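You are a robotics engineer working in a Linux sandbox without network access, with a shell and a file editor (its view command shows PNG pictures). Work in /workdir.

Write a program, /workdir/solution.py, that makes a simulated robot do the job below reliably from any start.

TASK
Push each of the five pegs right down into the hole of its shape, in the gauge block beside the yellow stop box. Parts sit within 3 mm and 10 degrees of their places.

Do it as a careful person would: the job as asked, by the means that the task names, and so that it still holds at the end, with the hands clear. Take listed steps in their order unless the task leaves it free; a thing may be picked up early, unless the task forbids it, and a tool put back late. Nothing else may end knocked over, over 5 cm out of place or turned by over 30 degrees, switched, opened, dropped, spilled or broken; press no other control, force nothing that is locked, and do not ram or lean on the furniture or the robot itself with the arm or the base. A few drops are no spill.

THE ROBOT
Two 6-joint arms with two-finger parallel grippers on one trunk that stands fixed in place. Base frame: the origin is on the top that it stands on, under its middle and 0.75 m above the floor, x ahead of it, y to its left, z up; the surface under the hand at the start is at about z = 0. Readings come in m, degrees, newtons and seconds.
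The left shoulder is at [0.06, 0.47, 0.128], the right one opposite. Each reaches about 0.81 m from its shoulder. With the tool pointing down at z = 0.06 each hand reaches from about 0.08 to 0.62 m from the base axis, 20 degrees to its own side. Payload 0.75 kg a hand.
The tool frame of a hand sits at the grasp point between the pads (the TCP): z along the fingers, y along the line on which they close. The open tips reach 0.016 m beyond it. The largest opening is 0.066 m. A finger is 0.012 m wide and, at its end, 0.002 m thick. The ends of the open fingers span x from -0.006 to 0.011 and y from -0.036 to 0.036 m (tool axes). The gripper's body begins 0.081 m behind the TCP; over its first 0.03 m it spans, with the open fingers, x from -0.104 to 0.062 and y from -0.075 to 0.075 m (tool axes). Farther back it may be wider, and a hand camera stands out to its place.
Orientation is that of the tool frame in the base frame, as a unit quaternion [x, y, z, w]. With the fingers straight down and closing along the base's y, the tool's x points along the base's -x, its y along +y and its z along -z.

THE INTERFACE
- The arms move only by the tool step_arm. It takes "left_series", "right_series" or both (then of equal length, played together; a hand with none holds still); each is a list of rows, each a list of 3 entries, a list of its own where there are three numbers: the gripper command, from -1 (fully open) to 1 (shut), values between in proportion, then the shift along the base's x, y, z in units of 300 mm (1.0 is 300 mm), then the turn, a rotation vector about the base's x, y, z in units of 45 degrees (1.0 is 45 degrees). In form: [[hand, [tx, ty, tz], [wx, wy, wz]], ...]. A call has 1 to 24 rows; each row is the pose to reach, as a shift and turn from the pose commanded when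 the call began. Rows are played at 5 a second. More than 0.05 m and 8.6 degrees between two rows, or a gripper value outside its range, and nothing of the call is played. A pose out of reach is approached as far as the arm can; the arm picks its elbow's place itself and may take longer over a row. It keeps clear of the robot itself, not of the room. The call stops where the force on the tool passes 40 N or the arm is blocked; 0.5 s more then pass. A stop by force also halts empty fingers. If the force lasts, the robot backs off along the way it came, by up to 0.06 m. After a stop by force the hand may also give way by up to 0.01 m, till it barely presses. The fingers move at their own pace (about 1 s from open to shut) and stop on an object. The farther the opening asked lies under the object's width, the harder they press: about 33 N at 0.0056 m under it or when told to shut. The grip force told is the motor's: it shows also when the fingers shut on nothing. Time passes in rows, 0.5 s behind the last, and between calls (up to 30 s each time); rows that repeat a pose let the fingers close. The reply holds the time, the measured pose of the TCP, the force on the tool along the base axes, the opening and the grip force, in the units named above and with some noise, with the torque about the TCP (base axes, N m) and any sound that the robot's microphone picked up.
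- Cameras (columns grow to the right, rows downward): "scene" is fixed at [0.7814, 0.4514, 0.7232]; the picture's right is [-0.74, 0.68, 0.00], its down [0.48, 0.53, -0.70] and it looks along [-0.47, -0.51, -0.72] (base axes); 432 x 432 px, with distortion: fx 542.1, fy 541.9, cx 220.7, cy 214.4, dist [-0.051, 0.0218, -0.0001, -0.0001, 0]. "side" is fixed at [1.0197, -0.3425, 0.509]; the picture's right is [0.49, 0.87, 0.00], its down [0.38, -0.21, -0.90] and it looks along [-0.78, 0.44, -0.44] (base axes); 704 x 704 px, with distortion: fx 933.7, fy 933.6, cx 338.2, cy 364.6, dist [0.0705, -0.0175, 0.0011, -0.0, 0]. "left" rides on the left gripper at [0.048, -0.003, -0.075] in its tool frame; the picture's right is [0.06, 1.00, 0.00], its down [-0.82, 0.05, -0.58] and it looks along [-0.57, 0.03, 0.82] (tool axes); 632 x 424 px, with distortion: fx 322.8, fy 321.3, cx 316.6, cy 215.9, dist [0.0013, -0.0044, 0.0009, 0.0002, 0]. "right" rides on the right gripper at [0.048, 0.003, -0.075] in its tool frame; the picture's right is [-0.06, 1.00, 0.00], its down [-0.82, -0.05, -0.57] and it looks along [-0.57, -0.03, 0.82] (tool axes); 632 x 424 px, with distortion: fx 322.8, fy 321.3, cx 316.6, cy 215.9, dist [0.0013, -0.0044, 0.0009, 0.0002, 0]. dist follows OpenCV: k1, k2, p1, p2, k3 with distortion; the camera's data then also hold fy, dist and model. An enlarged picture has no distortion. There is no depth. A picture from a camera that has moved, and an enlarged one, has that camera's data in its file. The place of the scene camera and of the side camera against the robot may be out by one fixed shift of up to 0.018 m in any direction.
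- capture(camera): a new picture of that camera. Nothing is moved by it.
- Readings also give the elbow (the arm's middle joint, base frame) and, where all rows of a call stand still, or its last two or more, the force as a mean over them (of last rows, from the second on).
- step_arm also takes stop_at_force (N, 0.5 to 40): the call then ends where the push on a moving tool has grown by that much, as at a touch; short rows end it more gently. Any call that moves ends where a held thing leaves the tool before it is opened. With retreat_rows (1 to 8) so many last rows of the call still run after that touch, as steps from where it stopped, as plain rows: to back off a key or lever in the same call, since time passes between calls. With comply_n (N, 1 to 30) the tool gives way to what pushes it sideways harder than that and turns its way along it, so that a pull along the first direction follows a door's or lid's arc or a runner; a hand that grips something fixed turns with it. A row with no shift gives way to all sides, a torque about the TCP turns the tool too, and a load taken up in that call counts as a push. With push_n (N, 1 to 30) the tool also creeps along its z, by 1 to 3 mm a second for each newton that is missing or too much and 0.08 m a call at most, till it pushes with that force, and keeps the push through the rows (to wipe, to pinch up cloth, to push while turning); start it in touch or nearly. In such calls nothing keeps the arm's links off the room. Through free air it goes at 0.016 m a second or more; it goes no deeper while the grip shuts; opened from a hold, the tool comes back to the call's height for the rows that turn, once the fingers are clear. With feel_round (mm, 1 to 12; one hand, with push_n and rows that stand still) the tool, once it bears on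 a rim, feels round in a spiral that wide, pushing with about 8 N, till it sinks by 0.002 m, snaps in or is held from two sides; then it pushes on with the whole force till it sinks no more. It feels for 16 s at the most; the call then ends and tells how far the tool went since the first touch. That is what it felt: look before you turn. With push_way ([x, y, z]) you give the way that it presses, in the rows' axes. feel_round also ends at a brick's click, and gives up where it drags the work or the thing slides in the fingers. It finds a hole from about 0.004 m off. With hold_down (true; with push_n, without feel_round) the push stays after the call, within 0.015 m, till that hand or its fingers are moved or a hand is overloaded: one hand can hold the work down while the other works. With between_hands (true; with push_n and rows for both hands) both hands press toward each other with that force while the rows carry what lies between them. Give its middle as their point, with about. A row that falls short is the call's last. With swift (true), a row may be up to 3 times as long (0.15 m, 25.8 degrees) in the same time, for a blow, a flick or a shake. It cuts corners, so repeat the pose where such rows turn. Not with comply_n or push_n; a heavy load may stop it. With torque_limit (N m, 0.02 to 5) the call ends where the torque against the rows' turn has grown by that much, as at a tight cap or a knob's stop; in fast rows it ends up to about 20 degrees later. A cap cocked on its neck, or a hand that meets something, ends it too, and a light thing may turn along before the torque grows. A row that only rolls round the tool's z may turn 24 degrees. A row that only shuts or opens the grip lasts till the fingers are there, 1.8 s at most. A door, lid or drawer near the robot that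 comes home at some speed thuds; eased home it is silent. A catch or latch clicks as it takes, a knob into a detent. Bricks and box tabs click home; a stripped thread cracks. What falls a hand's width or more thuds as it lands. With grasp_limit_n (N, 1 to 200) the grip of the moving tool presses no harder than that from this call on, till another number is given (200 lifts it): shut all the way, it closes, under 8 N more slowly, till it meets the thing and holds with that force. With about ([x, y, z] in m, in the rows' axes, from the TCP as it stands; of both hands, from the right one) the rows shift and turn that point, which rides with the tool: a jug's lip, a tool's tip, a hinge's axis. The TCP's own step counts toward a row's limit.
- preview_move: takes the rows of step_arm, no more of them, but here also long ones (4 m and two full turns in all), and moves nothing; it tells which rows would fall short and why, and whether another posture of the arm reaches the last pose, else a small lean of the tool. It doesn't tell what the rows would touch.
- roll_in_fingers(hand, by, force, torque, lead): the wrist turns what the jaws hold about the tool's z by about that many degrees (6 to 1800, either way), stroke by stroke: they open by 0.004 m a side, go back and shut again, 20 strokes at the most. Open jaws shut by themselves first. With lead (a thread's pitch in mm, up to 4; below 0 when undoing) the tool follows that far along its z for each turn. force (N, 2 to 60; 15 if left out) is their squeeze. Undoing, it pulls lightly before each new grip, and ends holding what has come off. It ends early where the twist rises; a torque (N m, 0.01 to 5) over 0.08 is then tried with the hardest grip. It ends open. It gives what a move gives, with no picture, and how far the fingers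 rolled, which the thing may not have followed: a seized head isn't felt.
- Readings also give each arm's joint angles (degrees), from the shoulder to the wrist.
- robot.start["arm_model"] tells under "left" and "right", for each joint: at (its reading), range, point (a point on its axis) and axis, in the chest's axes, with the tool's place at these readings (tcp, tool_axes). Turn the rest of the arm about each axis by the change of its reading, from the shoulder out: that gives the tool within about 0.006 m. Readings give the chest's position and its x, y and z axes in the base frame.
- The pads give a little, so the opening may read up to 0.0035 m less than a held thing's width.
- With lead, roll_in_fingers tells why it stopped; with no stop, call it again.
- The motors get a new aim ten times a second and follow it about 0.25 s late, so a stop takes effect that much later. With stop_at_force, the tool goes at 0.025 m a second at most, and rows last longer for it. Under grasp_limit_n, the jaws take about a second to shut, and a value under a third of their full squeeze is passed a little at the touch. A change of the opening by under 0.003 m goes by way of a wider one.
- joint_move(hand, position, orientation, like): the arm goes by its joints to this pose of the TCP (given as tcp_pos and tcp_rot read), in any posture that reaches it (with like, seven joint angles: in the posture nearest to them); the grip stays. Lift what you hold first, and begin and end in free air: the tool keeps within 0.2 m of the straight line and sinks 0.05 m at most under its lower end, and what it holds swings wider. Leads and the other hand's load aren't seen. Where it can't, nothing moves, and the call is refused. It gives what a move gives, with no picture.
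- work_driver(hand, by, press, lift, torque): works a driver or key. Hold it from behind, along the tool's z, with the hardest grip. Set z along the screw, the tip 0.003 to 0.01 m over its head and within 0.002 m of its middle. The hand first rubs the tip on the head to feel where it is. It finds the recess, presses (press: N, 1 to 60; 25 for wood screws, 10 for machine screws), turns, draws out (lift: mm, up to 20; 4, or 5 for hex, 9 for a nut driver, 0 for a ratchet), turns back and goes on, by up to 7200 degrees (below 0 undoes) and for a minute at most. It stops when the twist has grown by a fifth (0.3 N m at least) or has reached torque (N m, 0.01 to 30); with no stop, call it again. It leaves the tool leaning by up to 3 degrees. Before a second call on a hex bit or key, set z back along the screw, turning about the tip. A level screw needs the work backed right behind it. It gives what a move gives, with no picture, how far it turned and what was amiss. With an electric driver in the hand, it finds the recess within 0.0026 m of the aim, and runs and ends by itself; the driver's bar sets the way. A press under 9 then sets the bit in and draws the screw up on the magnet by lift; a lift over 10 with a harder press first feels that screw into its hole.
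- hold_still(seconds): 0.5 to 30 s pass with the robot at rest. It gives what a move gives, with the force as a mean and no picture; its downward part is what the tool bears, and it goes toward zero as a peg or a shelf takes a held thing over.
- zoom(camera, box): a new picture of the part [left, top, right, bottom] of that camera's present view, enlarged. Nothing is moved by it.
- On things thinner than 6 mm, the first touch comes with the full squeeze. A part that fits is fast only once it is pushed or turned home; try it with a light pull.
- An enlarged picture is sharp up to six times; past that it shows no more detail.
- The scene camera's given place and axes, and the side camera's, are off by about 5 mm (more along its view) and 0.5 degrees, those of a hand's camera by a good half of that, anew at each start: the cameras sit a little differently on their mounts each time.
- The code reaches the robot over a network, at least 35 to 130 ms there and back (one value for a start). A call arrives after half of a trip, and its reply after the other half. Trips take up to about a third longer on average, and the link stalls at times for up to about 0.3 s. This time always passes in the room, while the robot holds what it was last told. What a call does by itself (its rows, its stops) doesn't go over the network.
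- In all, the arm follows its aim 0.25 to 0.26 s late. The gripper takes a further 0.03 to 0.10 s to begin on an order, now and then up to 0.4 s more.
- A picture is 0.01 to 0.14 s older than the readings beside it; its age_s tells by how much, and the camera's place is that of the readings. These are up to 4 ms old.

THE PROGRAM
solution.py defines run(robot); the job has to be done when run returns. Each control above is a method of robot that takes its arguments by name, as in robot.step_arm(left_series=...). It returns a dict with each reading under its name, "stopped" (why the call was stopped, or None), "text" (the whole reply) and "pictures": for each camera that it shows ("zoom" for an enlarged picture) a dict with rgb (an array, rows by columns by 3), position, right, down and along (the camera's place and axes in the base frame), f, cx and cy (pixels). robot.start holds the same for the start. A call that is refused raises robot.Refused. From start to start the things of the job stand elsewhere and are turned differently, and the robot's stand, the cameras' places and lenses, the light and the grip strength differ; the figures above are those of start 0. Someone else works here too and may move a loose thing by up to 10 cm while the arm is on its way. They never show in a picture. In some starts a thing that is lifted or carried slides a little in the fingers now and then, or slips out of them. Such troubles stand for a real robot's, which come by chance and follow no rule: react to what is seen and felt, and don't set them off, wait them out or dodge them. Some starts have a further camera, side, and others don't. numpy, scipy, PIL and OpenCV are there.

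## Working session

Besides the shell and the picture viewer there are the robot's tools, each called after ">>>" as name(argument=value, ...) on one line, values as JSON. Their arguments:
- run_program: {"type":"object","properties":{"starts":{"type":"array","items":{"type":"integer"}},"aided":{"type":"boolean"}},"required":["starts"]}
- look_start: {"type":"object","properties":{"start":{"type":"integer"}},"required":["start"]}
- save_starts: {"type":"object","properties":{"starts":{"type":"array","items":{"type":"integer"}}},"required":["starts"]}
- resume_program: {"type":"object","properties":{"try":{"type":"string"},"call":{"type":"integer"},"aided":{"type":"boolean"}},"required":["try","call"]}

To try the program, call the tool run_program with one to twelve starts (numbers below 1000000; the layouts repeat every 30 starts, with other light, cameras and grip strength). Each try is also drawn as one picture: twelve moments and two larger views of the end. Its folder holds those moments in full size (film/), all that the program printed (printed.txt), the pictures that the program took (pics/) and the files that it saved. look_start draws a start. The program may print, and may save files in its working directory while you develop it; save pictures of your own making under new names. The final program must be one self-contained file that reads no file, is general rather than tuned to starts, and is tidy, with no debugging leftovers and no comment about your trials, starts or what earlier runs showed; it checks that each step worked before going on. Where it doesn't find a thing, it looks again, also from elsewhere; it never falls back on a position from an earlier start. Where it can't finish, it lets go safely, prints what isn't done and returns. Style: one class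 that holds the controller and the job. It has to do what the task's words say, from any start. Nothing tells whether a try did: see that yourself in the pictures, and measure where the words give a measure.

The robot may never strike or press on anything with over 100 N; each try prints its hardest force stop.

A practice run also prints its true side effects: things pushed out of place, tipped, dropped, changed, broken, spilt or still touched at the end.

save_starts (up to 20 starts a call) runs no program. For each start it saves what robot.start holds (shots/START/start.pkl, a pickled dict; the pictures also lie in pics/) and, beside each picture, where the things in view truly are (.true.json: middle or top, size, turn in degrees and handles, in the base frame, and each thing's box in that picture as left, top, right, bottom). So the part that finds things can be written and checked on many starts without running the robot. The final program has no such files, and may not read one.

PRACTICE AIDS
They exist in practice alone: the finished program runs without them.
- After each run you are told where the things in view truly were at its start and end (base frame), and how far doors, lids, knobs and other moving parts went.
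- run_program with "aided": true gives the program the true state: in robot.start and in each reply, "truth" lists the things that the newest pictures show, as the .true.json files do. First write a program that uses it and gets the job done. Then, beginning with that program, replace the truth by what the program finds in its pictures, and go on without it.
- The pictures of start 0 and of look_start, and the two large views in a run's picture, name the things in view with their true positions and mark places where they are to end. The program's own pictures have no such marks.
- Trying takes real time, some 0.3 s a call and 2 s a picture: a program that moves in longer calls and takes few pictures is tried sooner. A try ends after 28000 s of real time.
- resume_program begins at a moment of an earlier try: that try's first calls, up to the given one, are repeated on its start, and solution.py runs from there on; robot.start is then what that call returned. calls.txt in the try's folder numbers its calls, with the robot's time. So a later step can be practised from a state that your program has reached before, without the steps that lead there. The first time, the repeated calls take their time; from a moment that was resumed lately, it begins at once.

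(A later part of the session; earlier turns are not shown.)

View /workdir/v/m.png

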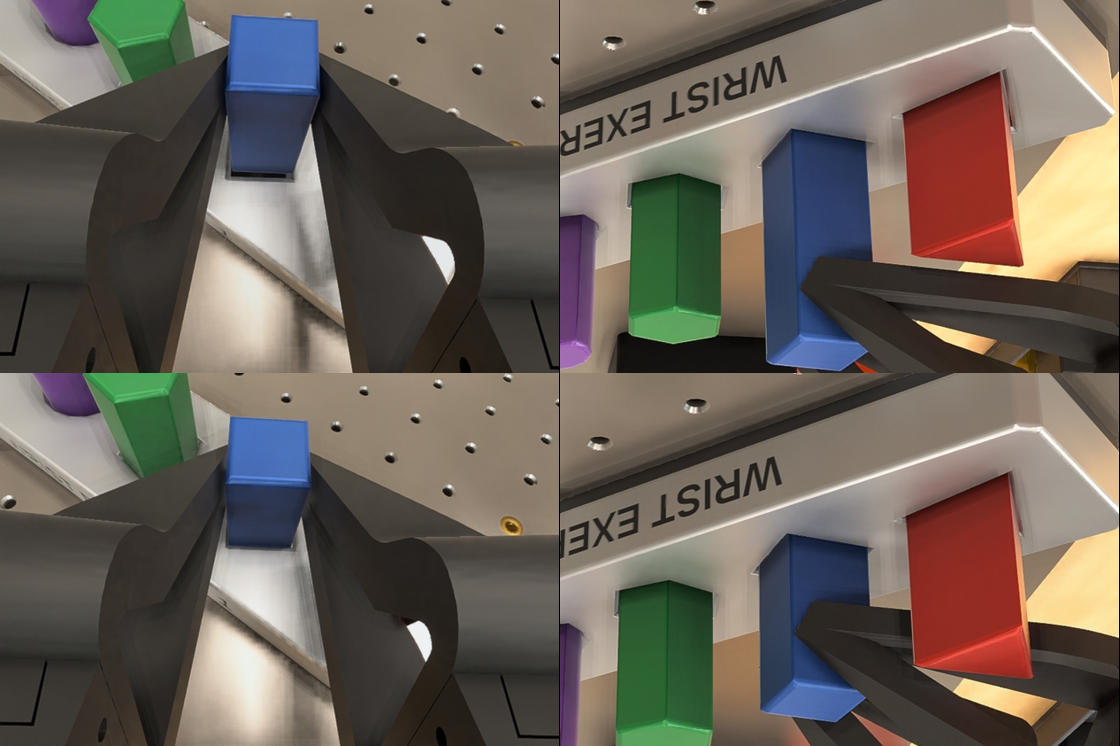

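```bash
cd /workdir && ls && cat build.sh && wc -l src/*.py && cat src/job1.py
```

```text
__pycache__
a1.py
a2.py
a3.py
a4.py
a5.py
a6.py
base.py
build.sh
bundle.py
dev.py
e1.py
e2.py
e3.py
e4.py
e5.py
e6.py
exp1.py
final.py
kin.py
lay.py
mont.py
off.py
pics
rect.py
rep.py
runs
shots
show.py
solution.py
src
src_v1
src_v2
src_v3
start0
sub.py
t1.py
t10.py
t11.py
t12.py
t13.py
t14.py
t2.py
t20.py
t21.py
t22.py
t3.py
t30.py
t31.py
t32.py
t33.py
t34.py
t35.py
t4.py
t5.py
t6.py
t7.py
t8.py
t9.py
v
#!/bin/bash
cd /workdir/src
cat geo.py shapes.py vision.py parts.py job1.py job2.py job3.py > ../final.py
if [ "$1" = final ]; then cp ../final.py ../solution.py; else cat ../final.py hook.py > ../solution.py; fi
if [ -n "$1" ] && [ "$1" != final ]; then sed -i "s/^MODE = ''/MODE = '$1'/" ../solution.py; fi
python3 -m py_compile ../solution.py
   68 src/dev0.py
  183 src/geo.py
   99 src/hook.py
  242 src/job1.py
  300 src/job2.py
  389 src/job3.py
  145 src/parts.py
  108 src/shapes.py
  187 src/vision.py
 1721 total

# ---------------------------------------------------------------- the controller and the job

MOST_STEPS, MOST_FAILURES, HAND_OVER_COST = 70, 9, 20


def best_of(moves):
    return min(filter(None, moves), key=lambda move: move.cost, default=None)


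class PegJob:
    """Finds the block and the pegs, and seats the pegs one by one. A step that fails raises RuntimeError."""

    def __init__(self, robot):
        self.robot = robot
        self.troubles = (RuntimeError, ValueError, robot.Refused)
        self.pictures = robot.start["pictures"]
        self.fixed = [Record(name=name, fixed=True, frame=camera_frame(self.pictures[name]), calibrated=False)
                      for name in ("scene", "side") if name in self.pictures]
        self.arms = [self.new_arm(name) for name in HANDS]
        self.read(robot.start)
        self.block = Record(shape=BLOCK, colour=None, frame=None)
        self.rack = Record(shape=RACK, colour=None, frame=None)
        self.plate = Record(shape=PLATE, frame=None)
        self.overview = None
        self.pegs = [Record(name=name, kind=kind, shape=kind.shape, colour=kind.colour, grasps=side_grasps(kind),
                            frame=None, home=None, depth=0, doubted=False, moves=0, failures=0, tried=[])
                     for name, kind in KINDS.items()]

    # ------------------------------------------------------------ readings and the true pose

    def new_arm(self, name):
        start = self.robot.start
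        model = start["arm_model"][name]
        shoulder = np.add(start["chest position"], model["point"][1])
        tool = self.tool_reading(start, name)
        q = inverse(shoulder, tool)
        signs = np.sign((np.array(model["axis"])[MOVING_JOINTS] * forward(shoulder, q)[3]).sum(1))
        rest = inverse(shoulder, pose(shoulder * [1, 1, 0] + [0.22, 0.06 * shoulder[1], 0.25], tool_rot(0, 0)))
        return Record(name=name, shoulder=shoulder, signs=signs, rest=rest, opening=FULL_OPENING,
                      aim=q - JOINT_LAG.mean(0), synced=False, lag=JOINT_LAG.copy(), way=np.ones(6, int),
                      peg=None, held=None, hold_width=0, hold_flaw=0,
                      fixed=False, calibrated=False, blind=[], lens=inv(tool) @ camera_frame(self.pictures[name]),
                      marks=np.zeros((0, 12)), offsets=np.zeros(12), bumps=np.zeros((0, 6)))

    @staticmethod
    def tool_reading(reply, name):
        return pose(reply[name + "_tcp_pos"], Rotation.from_quat(reply[name + "_tcp_rot"]).as_matrix())

    def read(self, reply):
        """Take each arm's posture from its joint angles, sharpened by the finer TCP reading."""
        weights = 1 / slack(0.05, 0.06)[:, None] ** 2
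        for arm in self.arms:
            q = np.array(reply[arm.name + "_joint angles"])[MOVING_JOINTS] * DEG * arm.signs + JOINT_ZERO
            rates = jacobian(arm.shoulder, q)
            miss = gap(self.tool_reading(reply, arm.name), forward(arm.shoulder, q)[0])
            arm.q = q + np.linalg.solve(rates.T @ (weights * rates) + np.eye(6) / (0.03 * DEG) ** 2,
                                        (weights * rates).T @ miss)
            arm.width = reply[arm.name + "_width"]

    @staticmethod
    def pose_error(arm, q):
        return error_basis(arm.shoulder, q) @ arm.offsets + nearness(q, arm.marks[:, :6]) @ arm.bumps

    def tool(self, arm, q=None):
        """Where the tool truly is in a posture, by default the present one."""
        q = arm.q if q is None else q
        return nudged(forward(arm.shoulder, q)[0], self.pose_error(arm, q))

    def posture(self, arm, tool):
        q = inverse(arm.shoulder, tool)
        for _ in range(3):
            q = inverse(arm.shoulder, nudged(tool, -self.pose_error(arm, q)))
        return q

    def correct(self, arm, camera):
        """Learn from the seen pose of the hand's camera how the tool lies against the readings."""
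        error = gap(camera @ inv(arm.lens), forward(arm.shoulder, arm.q)[0])
        others = arm.marks[norm(arm.marks[:, :6] - arm.q) > 12 * DEG][-15:]
        arm.marks = np.vstack([others, np.r_[arm.q, error]])
        postures, local = arm.marks[:, :6], slack(3, 0.8) ** 2
        basis = error_basis(arm.shoulder, postures).reshape(-1, 12)
        noise = np.r_[np.tile(slack(1.5, 0.6) ** 2, len(others)), np.zeros(6)]
        covariance = basis @ basis.T + np.kron(nearness(postures, postures), np.diag(local)) + np.diag(noise)
        weights = np.linalg.solve(covariance, arm.marks[:, 6:].ravel())
        arm.offsets, arm.bumps = basis.T @ weights, weights.reshape(-1, 6) * local

    # ------------------------------------------------------------ motion

    def jump(self, arm, q):
        """Go to a posture through free air; the commanded pose is known again afterwards."""
        tool = forward(arm.shoulder, q)[0]
        like = np.zeros(7)
        like[MOVING_JOINTS] = (q - JOINT_ZERO) * arm.signs / DEG
        self.read(self.robot.joint_move(hand=arm.name, position=tool[:3, 3].tolist(), like=like.tolist(),
                                        orientation=Rotation.from_matrix(tool[:3, :3]).as_quat().tolist()))
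        arm.aim, arm.synced = q, True

    def send(self, arm, aims, **options):
        """Lead the motors' aim along straight lines in joint space, in rows of an allowed length."""
        path = [arm.aim]
        for aim in aims:
            tools = forward(arm.shoulder, np.linspace(path[-1], aim, 9))[0]
            steps = 8 * gap(tools[1:], tools[:-1])
            count = int(max(norm(steps[:, :3]).max() / (40 * MM), norm(steps[:, 3:]).max() / (7.5 * DEG))) + 1
            path += list(np.linspace(path[-1], aim, count + 1)[1:])
        grip = float(np.clip(1 - 2 * arm.opening / FULL_OPENING, -1, 1))
        for first in range(1, len(path), 22):
            part = np.array(path[first:first + 22])
            steps = gap(forward(arm.shoulder, part)[0], forward(arm.shoulder, arm.aim)[0])
            rows = [[grip, (step[:3] / 0.3).tolist(), (step[3:] / (45 * DEG)).tolist()] for step in steps]
            reply = self.robot.step_arm(**{arm.name + "_series": rows}, **options)
            self.read(reply)
            arm.aim = part[-1]
            if reply["stopped"]:
                self.lose_aim(arm)
                raise RuntimeError(f"the {arm.name} arm was stopped: {reply['stopped']}")

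    @staticmethod
    def lose_aim(arm):
        arm.aim, arm.synced = arm.q - arm.lag.mean(0), False

    def move(self, arm, postures, push=0, free=True):
        """Pass through postures, aiming past each joint's friction, and end with a push downward (N)."""
        aims, last, joints = [], arm.q, np.arange(6)
        for q in postures:
            arm.way = np.where(np.abs(q - last) > 0.02 * DEG, q > last, arm.way)
            lag = arm.lag[arm.way, joints]
            if not aims or np.abs(last - lag - aims[-1]).max() > 0.3 * DEG:
                aims.append(last - lag)
            aims.append(q - lag)
            last = q
        if push:
            aims += list(aims[-1] - np.outer((0.33, 0.67, 1), push * jacobian(arm.shoulder, last)[2] / JOINT_STIFFNESS))
        self.send(arm, aims + aims[-1:])
        if not free or push:
            return
        if np.abs(arm.q - last).max() > 4 * DEG:
            self.lose_aim(arm)
        else:
            arm.lag[arm.way, joints] += 0.5 * np.clip(arm.q - last, -DEG, DEG)
            arm.lag = np.clip(arm.lag, JOINT_LAG - 1.5 * DEG, JOINT_LAG + 1.5 * DEG)

    def glide(self, arm, goal, step=15 * MM, **options):
        """Move the tool along a straight line."""
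        start = self.tool(arm)
        way = gap(goal, start)
        shares = np.linspace(0, 1, int(max(norm(way[:3]) / step, norm(way[3:]) / (5 * DEG))) + 2)[1:]
        postures = self.posture(arm, nudged(start, np.outer(shares, way)))
        if np.abs(np.diff(postures, axis=0, prepend=[arm.q])).max() > 45 * DEG:
            raise RuntimeError(f"the {arm.name} arm cannot follow that line")
        self.move(arm, postures, **options)

    def settle(self, arm, goal, tolerance=1 * MM):
        """Glide to a pose and trim until the tool is there; height and turn count for less than place."""
        for _ in range(5):
            self.glide(arm, goal)
            miss = norm(gap(goal, self.tool(arm)) / slack(1, 1.6, rise=1.5)) * MM
            if miss < tolerance:
                break
        if miss > tolerance + 5 * MM:
            raise RuntimeError(f"the {arm.name} hand does not get to its place")

    def rise(self, arm, height, **options):
        self.glide(arm, shifted(self.tool(arm), UP * height), **options)

    def raised(self, arm, q, level):
        """The posture swung up about the shoulder until the tool is at a level."""
        postures = q - np.outer(np.arange(50) * DEG, np.eye(6)[1])
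        return postures[np.argmax(np.r_[self.tool(arm, postures)[:-1, 2, 3] >= level, True])]

    def travel(self, arm, goal):
        """Go up, across and down to a posture, high enough to pass over everything."""
        obstacles = self.obstacles(arm.peg) + self.arm_bodies(self.other(arm))
        routes = []
        for level in (0.13, 0.17, 0.21, 0.26, 0.32):
            up, over = self.raised(arm, arm.q, level), self.raised(arm, goal, level)
            room = min(clearance(self.arm_points(arm, q), obstacles) for q in np.linspace(up, over, 20))
            routes.append((room, up, over))
            if room > 35 * MM:
                break
        room, up, over = max(routes, key=lambda route: route[0])
        if room < 5 * MM:
            raise RuntimeError(f"the {arm.name} arm has no clear way")
        if not arm.synced:
            self.move(arm, [up], free=False)
            with suppress(self.robot.Refused):
                self.jump(arm, np.clip(arm.q - arm.lag[0], JOINT_LOW, JOINT_HIGH))
        self.move(arm, [up, over, goal])

    def park(self, arm):
        if norm(arm.q - arm.rest) > 5 * DEG:
            self.travel(arm, arm.rest)
        if not arm.peg and arm.width < FULL_OPENING - 5 * MM:
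            self.grip(arm, FULL_OPENING)

    def park_both(self):
        for arm in sorted(self.arms, key=lambda arm: -self.tool(arm)[2, 3]):
            self.park(arm)

    def grip(self, arm, opening, squeeze=FULL_SQUEEZE):
        arm.opening = min(opening, FULL_OPENING)
        self.send(arm, [arm.aim] * 3, grasp_limit_n=squeeze)

    def other(self, arm):
        return self.arms[arm is self.arms[0]]

    # ------------------------------------------------------------ what is in the way

    def fixtures(self):
        bodies = [self.block, self.rack, Record(shape=POLE, frame=np.eye(4))]
        bodies += [Record(shape=shape, frame=self.plate.frame) for shape in (PLATE, STOP_BOX, *PLATE_FITTINGS)]
        return [body for body in bodies if body.frame is not None]

    def other_pegs(self, peg=None):
        return [other for other in self.pegs if other is not peg and other.frame is not None]

    def obstacles(self, peg=None):
        return self.fixtures() + self.other_pegs(peg)

    def low_blockers(self, peg):
        """What can hide a part of a peg: the block, the rack and the other pegs."""
        return [body for body in (self.block, self.rack) if body.frame is not None] + self.other_pegs(peg)

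    def ground(self, point):
        """The height of what lies under a point."""
        under = [body for body in (self.rack, self.plate, self.block) if body.frame is not None
                 and hidden(point + UP, [point * [1, 1, 0]], [body], 0)[0]]
        return max([carry(body.frame, body.shape.corners)[:, 2].max() for body in under], default=0)

    def arm_points(self, arm, q):
        tool, (_, elbow, wrist, _) = self.tool(arm, q), forward(arm.shoulder, q)
        forearm = np.linspace(elbow, wrist, 10)[:, None] + 35 * MM * np.vstack([np.eye(3), -np.eye(3)])
        load = [carry(tool @ arm.held, arm.peg.shape.corners)] if arm.peg else []
        return np.vstack([hand_points(tool, arm.width), forearm.reshape(-1, 3), *load])

    def arm_bodies(self, arm):
        _, elbow, wrist, _ = forward(arm.shoulder, arm.q)
        links = [hull((np.array(ends)[:, None] + 45 * MM * np.vstack([np.eye(3), -np.eye(3)])).reshape(-1, 3))
                 for ends in ((arm.shoulder, elbow), (elbow, wrist))]
        return hand_bodies(self.tool(arm), arm.width) + [Record(shape=link, frame=np.eye(4)) for link in links]
```

```bash
cd /workdir && cat src/job2.py
```

```text
    # ------------------------------------------------------------ looking

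    def snap(self, camera, points):
        """An enlarged picture of these points from a fixed camera or from an arm's."""
        frame = camera.frame if camera.fixed else self.tool(camera) @ camera.lens
        whole = self.pictures[camera.name]
        size = np.array(whole["rgb"].shape[1::-1])
        lens = Record(frame=frame, f=whole["f"], centre=np.array([whole["cx"], whole["cy"]]))
        pixels = project(lens, points).clip(0, size)
        extent = size * np.clip((np.ptp(pixels, axis=0) / size).max(), 1 / 6, 1)
        low = ((pixels.min(0) + pixels.max(0) - extent) / 2).clip(0, size - extent)
        reply = self.robot.zoom(camera=camera.name, box=[int(edge) for edge in (*low, *(low + extent))])
        return make_view(reply["pictures"]["zoom"], frame)

    def fingers(self, camera):
        """What of a hand stands in its own camera's view."""
        return [] if camera.fixed else hand_bodies(self.tool(camera), camera.width)[:2]

    def register(self, view, blockers, wide=False):
        """The move that puts a view where it must be to see the block so; None if the block is not made out."""
        guesses, reach, grain, keep = spun(self.block.frame, (-5, -2.5, 0, 2.5, 5)), 25 * MM, 0.8 * MM, 3
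        if wide:
            steps = np.array(list(product((-1, 0, 1), (-1, 0, 1), (-1, 0, 1), [0], [0], (-1, 0, 1))))
            guesses, reach, grain, keep = nudged(self.block.frame, steps * slack(20, 5, rise=15)), 35 * MM, 1.5 * MM, 6
        found = locate(view, self.block, guesses, reach, slack(10, 3), blockers + self.other_pegs(), grain, keep)
        return self.block.frame @ inv(found.frame) if found.edges > 0.55 and found.count > 40 else None

    def aim_camera(self, arm, subject, peg=None, along=None):
        """Take a hand to where its camera sees the subject (points) well; for a peg, best along a direction."""
        options = np.array(list(product((0.2, 0.25, 0.3, 0.36), np.arange(-180, 180, 15) * DEG, (25, 35, 45, 55))))
        distance, heading, elevation = options.T
        rots = tool_rot(heading, (55 - elevation) * DEG)
        eyes = subject.mean(0) - distance[:, None] * (rots @ arm.lens[:3, 2])
        postures = self.posture(arm, pose(eyes - rots @ arm.lens[:3, 3], rots))
        costs = strain(postures) + 12 * distance + ((elevation - (35 if peg else 50)) / 15) ** 2
        for blind in arm.blind:
            costs += 4 * (norm(postures - blind) < 25 * DEG)
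        blockers = worker = self.arm_bodies(self.other(arm))
        if peg:
            costs += 3 * np.sin(heading - heading_of(along)) ** 2
            blockers = worker + self.obstacles(peg)
        for k in np.flatnonzero(costs < 20):
            costs[k] += 15 * hidden(eyes[k], subject, blockers, 1.5 * MM).mean()
        for k in np.argsort(costs)[:np.sum(costs < 20)]:
            if clearance(self.arm_points(arm, postures[k]), worker + self.obstacles()) > 45 * MM:
                self.travel(arm, postures[k])
                return True
        return False

    def watcher(self, arm, hole):
        """The camera that gives a second view of a hole: the other hand's, else the least hindered fixed one."""
        subject = around(hole[:3, 3] + UP * 12 * MM, 15 * MM, 10 * MM)
        tool = hole @ inv(arm.held)
        if self.aim_camera(self.other(arm), subject, arm.peg, along=tool[:3, 1]):
            return self.other(arm)
        blockers = hand_bodies(tool, arm.width) + self.other_pegs(arm.peg)
        return min(self.fixed, key=lambda camera: hidden(camera.frame[:3, 3], subject, blockers, 2 * MM).mean())

    def calibrate(self, camera):
        """Bring a camera into line with the block; a hand's camera is first placed by its fingertips."""
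        if camera.fixed:
            view = self.snap(camera, carry(self.block.frame, BLOCK.corners * 1.35))
        else:
            self.aim_camera(camera, carry(self.block.frame, BLOCK.corners))
            view = self.snap(camera, around(self.tool(camera)[:3, 3], 0.3, 0.3))
            view.frame, tips = camera.lens, finger_marks(camera.width)
            found = locate(view, tips, [tips.frame], 10 * MM, slack(4, 0.3))
            if found.edges > 0.6:
                camera.lens = inv(found.frame) @ camera.lens
            view.frame = self.tool(camera) @ camera.lens
        shift = self.register(view, self.fingers(camera), wide=True)
        if shift is not None and camera.fixed:
            middle = self.block.frame[:3, 3]
            view.frame = shifted(view.frame, middle - carry(inv(shift), middle))
            fit([(view, self.block, self.other_pegs())], [(view, slack(12, 0.4))])
            camera.frame = view.frame
        elif shift is not None:
            self.correct(camera, shift @ view.frame)
        elif not camera.fixed:
            camera.blind.append(camera.q)
        camera.calibrated = shift is not None

    def lookouts(self):
        """The cameras to search with: the fixed ones, then each hand's from several places."""
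        yield from self.fixed
        for (x, y), arm in product(((0.3, -0.05), (0.5, 0.1), (0.3, 0.15), (0.35, -0.2)), self.arms):
            point = np.array([x, y, 0.03])
            rot = tool_rot(heading_of(point - arm.shoulder), 5 * DEG)
            q = self.posture(arm, pose(point - 0.36 * rot @ arm.lens[:3, 2] - rot @ arm.lens[:3, 3], rot))
            if within_limits(q):
                self.park(self.other(arm))
                self.travel(arm, q)
                yield arm

    def find_block(self):
        """Find the block, unless it is seen to stand where it stood."""
        places = [pose([x, y, BLOCK_TOP]) for x, y in product((0.42, 0.53, 0.64), (-0.01, 0.1, 0.21))]
        guesses = np.vstack([spun(place, np.arange(0, 360, 6)) for place in places])
        flat = slack(20, 5, rise=15, tipping=1)
        for camera in self.lookouts():
            if self.block.frame is not None:
                corners = carry(self.block.frame, BLOCK.corners * 1.25)
                shift = self.register(self.snap(camera, corners), self.fingers(camera))
                if shift is not None and norm(carry(shift, corners).mean(0) - corners.mean(0)) < 10 * MM:
                    return
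            view = self.snap(camera, around([0.53, 0.1, BLOCK_TOP], 0.25, 0.01))
            rough = locate(view, self.block, guesses, 60 * MM, flat, self.fingers(camera), 2.5 * MM, keep=6)
            if rough.score == 0:
                continue
            view = self.snap(camera, carry(rough.frame, BLOCK.corners * 1.25))
            found = locate(view, self.block, spun(rough.frame, (-2, 0, 2, 178, 180, 182)), 12 * MM, flat,
                           self.fingers(camera))
            if found.edges > 0.55 and found.contrast > 0.1:
                self.block.frame = pose([*found.frame[:2, 3], BLOCK_TOP], turn(2, yaw_of(found.frame)))
                return
        raise RuntimeError("the gauge block was not found")

    def find_fixtures(self):
        """Find the plate by its handles, and the rack."""
        flat = slack(20, 5, rise=2, tipping=0.3)
        handles = Record(shape=HANDLE_MARKS, colour=HANDLE_COLOUR, frame=None)
        for camera in self.lookouts():
            view, blockers = self.snap(camera, around([0.3, 0.05, 0.03], 0.33, 0.03)), self.fingers(camera)
            if camera is self.fixed[0]:
                self.overview = view
            if self.plate.frame is None:
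                found = locate(view, handles, spun(pose([0.36, 0.11, 0]), np.arange(-15, 16, 1.5)), 90 * MM, flat,
                               blockers, 2.5 * MM)
                self.plate.frame = found.frame if found.contrast > 0.3 else None
            found = locate(view, self.rack, spun(pose([0.27, -0.05, 0]), np.arange(0, 180, 3)), 130 * MM, flat,
                           blockers, 2.5 * MM)
            if found.contrast > 0.4:
                self.rack.frame = found.frame
            if self.plate.frame is not None and (self.rack.frame is not None or not camera.fixed):
                return
        raise RuntimeError("the plate was not found")

    def spots(self, camera, peg):
        """Where to look for a peg: where it last was, then the patches of its colour, area by area."""
        if peg.frame is not None:
            yield middle_of(peg.frame)
        for middle in ((0.27, -0.06), (0.52, 0.1), (0.27, 0.2), (0.52, -0.2)):
            view = self.snap(camera, around([*middle, 0.03], 0.22, 0.02))
            grid = np.stack(np.meshgrid(*(np.arange(-0.22, 0.22, 2 * MM) + m for m in middle), [0.03]), -1)[:, :, 0]
            pixels = project(view, grid)
            shade = sample(tint(view.image, peg.colour), pixels) * in_picture(view, pixels)
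            patch = cv2.GaussianBlur(shade, (0, 0), 3.5) - 1.5 * cv2.GaussianBlur(shade, (0, 0), 12)
            for _ in range(3):
                row, column = np.unravel_index(patch.argmax(), patch.shape)
                if patch[row, column] > 0.1:
                    yield cast(view, pixels[row, column], self.ground(grid[row, column]) + 20 * MM)
                cv2.circle(patch, (int(column), int(row)), 18, 0, -1)

    def grounded(self, peg, frame):
        """A lying peg's pose, moved up or down onto the ground if it is nearly there."""
        lowest = min(carry(frame, peg.shape.corners), key=lambda corner: corner[2])
        sunk = self.ground(middle_of(frame) if abs(frame[2, 2]) < 0.1 else lowest) - lowest[2]
        return shifted(frame, UP * sunk * (abs(sunk) < 11 * MM))

    def peg_at(self, camera, peg, spot):
        """The best match for a peg that stands, lies or leans near a spot."""
        view = self.snap(camera, around(spot, 45 * MM, 35 * MM))
        ground, lowest = (np.r_[spot[:2], min(map(self.ground, around(spot, reach, 0)))] for reach in (0, 20 * MM))
        foot = ground - UP * POCKET_DEPTH * np.isclose(ground[2], RACK_TOP, atol=3 * MM)
        finds = []
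        for guesses, freedom in (
                (spun(pose(foot), np.arange(0, 360 / peg.kind.symmetry, 7.5)), slack(10, 6, 1.5, 0.7)),
                (lying_poses(peg.kind, ground, np.arange(0, 360, 10)), slack(10, 6, 3, 5)),
                (lying_poses(peg.kind, lowest, np.arange(0, 360, 15), (0, 20, 40, 60)), slack(10, 6, 3, 8))):
            finds.append(locate(view, peg, guesses, 20 * MM, freedom, self.low_blockers(peg) + self.fingers(camera),
                                keep=6))
            found = max(finds, key=lambda find: find.score)
            if found.edges > 0.75 and found.contrast > 0.4 or found.contrast < 0.2 and len(finds) > 1:
                break
        if found is not finds[0]:
            found.frame = self.grounded(peg, found.frame)
        return found

    def find_peg(self, peg):
        """Find a loose peg. Its frame is None if it is nowhere to be seen."""
        peg.depth = 0
        for camera in self.lookouts():
            for spot in self.spots(camera, peg):
                found = self.peg_at(camera, peg, spot)
                if found.edges > 0.6 and found.contrast > 0.3:
                    peg.doubted &= peg.frame is not None and norm(found.frame[:3, 3] - peg.frame[:3, 3]) < 4 * MM
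                    peg.frame = found.frame
                    return
        peg.frame = None

    def inspect(self, peg):
        """Look along a lying peg from close by, where its end face shows how it is rolled."""
        middle, axis, blockers = middle_of(peg.frame), peg.frame[:3, 2], self.low_blockers(peg)
        rolled = spun(shifted(peg.frame, -middle), np.arange(0, 360 / peg.kind.symmetry, 15))
        swings = Rotation.from_rotvec(np.outer((-15, 0, 15), unit(np.cross(axis, UP)) * DEG)).as_matrix()
        guesses = np.vstack([pose(middle, swing) @ rolled for swing in swings])
        area = around(middle, 55 * MM, 30 * MM)
        distant = self.snap(self.fixed[0], area)
        for arm in sorted(self.arms, key=lambda arm: norm(middle - arm.shoulder)):
            if self.aim_camera(arm, around(middle + UP * 6 * MM, 15 * MM, 3 * MM), peg, along=axis):
                close = locate(self.snap(arm, area), peg, guesses, 30 * MM, slack(10, 6, 9, 8),
                               blockers + self.fingers(arm), keep=12)
                if close.edges > 0.72 and close.contrast > 0.4:
                    frame = self.grounded(peg, close.frame)
                    placed = locate(distant, peg, [frame], 15 * MM, slack(5, 1, rise=0.5), blockers)
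                    peg.frame = placed.frame if placed.edges > 0.6 else frame
                    return
                self.park(arm)

    def sight_peg(self, arm, peg, reach):
        """Correct the hand's pose by the peg in front of it."""
        view = self.snap(arm, carry(peg.frame, around(UP * PEG_LENGTH / 2, reach + 18 * MM, reach + 28 * MM)))
        blockers = self.fingers(arm) + (self.low_blockers(peg) if reach < 15 * MM else self.other_pegs(peg))
        if self.other(arm).peg:
            blockers += self.fingers(self.other(arm))
        guesses = pose(peg.frame[:3, 3], turn(2, np.arange(-8, 9, 4) * DEG) @ peg.frame[:3, :3])
        found = locate(view, peg, guesses, reach, slack(8, 3), blockers, keep=4)
        if found.edges < 0.5 or found.contrast < 0.25:
            raise RuntimeError(f"the {peg.name} peg is not where it was")
        if norm(gap(found.frame, peg.frame)[:3]) > 12 * MM and not peg.doubted:
            peg.doubted = True
            raise RuntimeError(f"the {peg.name} peg may have been moved")
        self.correct(arm, peg.frame @ inv(found.frame) @ view.frame)

    def sight_load(self, arm, view=None):
        """Measure how the peg sits between the fingers, looking near its last seat first."""
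        self.check_load(arm)
        peg, tool, finds = arm.peg, self.tool(arm), []
        peg.frame = tool @ arm.held
        view = view or self.snap(arm, carry(peg.frame, around(UP * PEG_LENGTH / 2, 30 * MM, 38 * MM)))
        for reach, swings in ((2 * MM, (0,)), (14 * MM, (-4, 0, 4)), (14 * MM, np.arange(-50, 51, 5))):
            finds.append(locate(view, peg, spun(tool, swings, axis=1) @ arm.held, reach, slack(4, 4),
                                self.fingers(arm) + [self.block], keep=4))
            found = max(finds, key=lambda find: find.score)
            if found.edges > 0.78 and found.contrast > 0.4:
                break
        if found.edges < 0.5 or found.contrast < 0.25:
            raise RuntimeError(f"the {peg.name} peg is not seen in the hand")
        peg.frame, arm.held = found.frame, inv(tool) @ found.frame

    def sight_hole(self, arm, hole, watcher):
        """Measure the held peg against the block, with the hand's own camera and the watching one."""
        peg = arm.peg
        area = np.vstack([around(hole[:3, 3], 55 * MM, 5 * MM), carry(self.tool(arm) @ arm.held, peg.shape.corners)])
        own, far = self.snap(arm, area), self.snap(watcher, area)
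        self.sight_load(arm, own)
        hands = self.fingers(watcher) + hand_bodies(self.tool(arm), arm.width)
        own_shift, far_shift = self.register(own, self.fingers(arm)), self.register(far, hands)
        guesses = [] if own_shift is None else [(own_shift @ own.frame, own_shift @ peg.frame)]
        if far_shift is not None:
            far.frame = far_shift @ far.frame
            found = locate(far, peg, [peg.frame], 20 * MM, slack(6, 3), hands + self.low_blockers(peg))
            if found.edges > 0.5 and found.contrast > 0.25:
                guesses += [(camera, found.frame) for camera, _ in guesses]
                guesses.append((found.frame @ inv(peg.frame) @ own.frame, found.frame))
        if not guesses:
            raise RuntimeError(f"the hole for the {peg.name} peg is not seen")
        far_frame, results = far.frame, []
        for own.frame, peg.frame in guesses:
            hand, far.frame = hand_bodies(own.frame @ inv(arm.lens), arm.width), far_frame
            views = [(own, hand[:2])] + [(far, hand + self.fingers(watcher))] * (far_shift is not None)
            sights = [(view, self.block, hands + self.other_pegs()) for view, hands in views]
            sights += [(view, peg, hands + self.low_blockers(peg)) for view, hands in views]
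            fit(sights, [(own, slack(5, 2)), (peg, slack(5, 2)), (far, slack(10, 2))])
            results.append((sum(match(*sight).edges for sight in sights), own.frame, peg.frame, far.frame))
        _, own.frame, peg.frame, far.frame = max(results, key=lambda result: result[0])
        self.correct(arm, own.frame)
        if far_shift is not None and not watcher.fixed:
            self.correct(watcher, far.frame)
        arm.held, peg.depth = inv(self.tool(arm)) @ peg.frame, max(0, BLOCK_TOP - peg.frame[2, 3])

    def sight_seat(self, camera, peg):
        """Measure how deep a released peg stands in its hole; False if it is not seen there."""
        hole = self.block.frame @ peg.kind.hole
        peg.frame = shifted(hole, -UP * peg.depth)
        view = self.snap(camera, around(hole[:3, 3] + UP * 20 * MM, 60 * MM, 35 * MM))
        fingers = self.fingers(camera)
        shift = self.register(view, fingers)
        if shift is None:
            return False
        view.frame = shift @ view.frame
        fingers = [Record(shape=finger.shape, frame=shift @ finger.frame) for finger in fingers]
        guesses = [shifted(hole, -UP * depth) for depth in np.linspace(0, HOLE_DEPTH, 9)]
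        found = locate(view, peg, guesses, 2 * MM, slack(0.4, 1, rise=5), fingers + self.low_blockers(peg))
        if found.edges < 0.55 or found.contrast < 0.25:
            return False
        peg.frame, peg.depth = found.frame, max(0, BLOCK_TOP - found.frame[2, 3])
        return True

    def check_seat(self, peg):
        """Look at a hole with one camera after another until its peg is seen right down; False if it is not there."""
        subject, seen = around((self.block.frame @ peg.kind.hole)[:3, 3] + UP * 20 * MM, 15 * MM, 18 * MM), False
        for camera in self.fixed + self.arms:
            if camera.fixed or self.aim_camera(camera, subject):
                seen |= self.sight_seat(camera, peg)
            if not camera.fixed:
                self.park(camera)
            if seen and peg.depth > SEATED:
                break
        return seen
```

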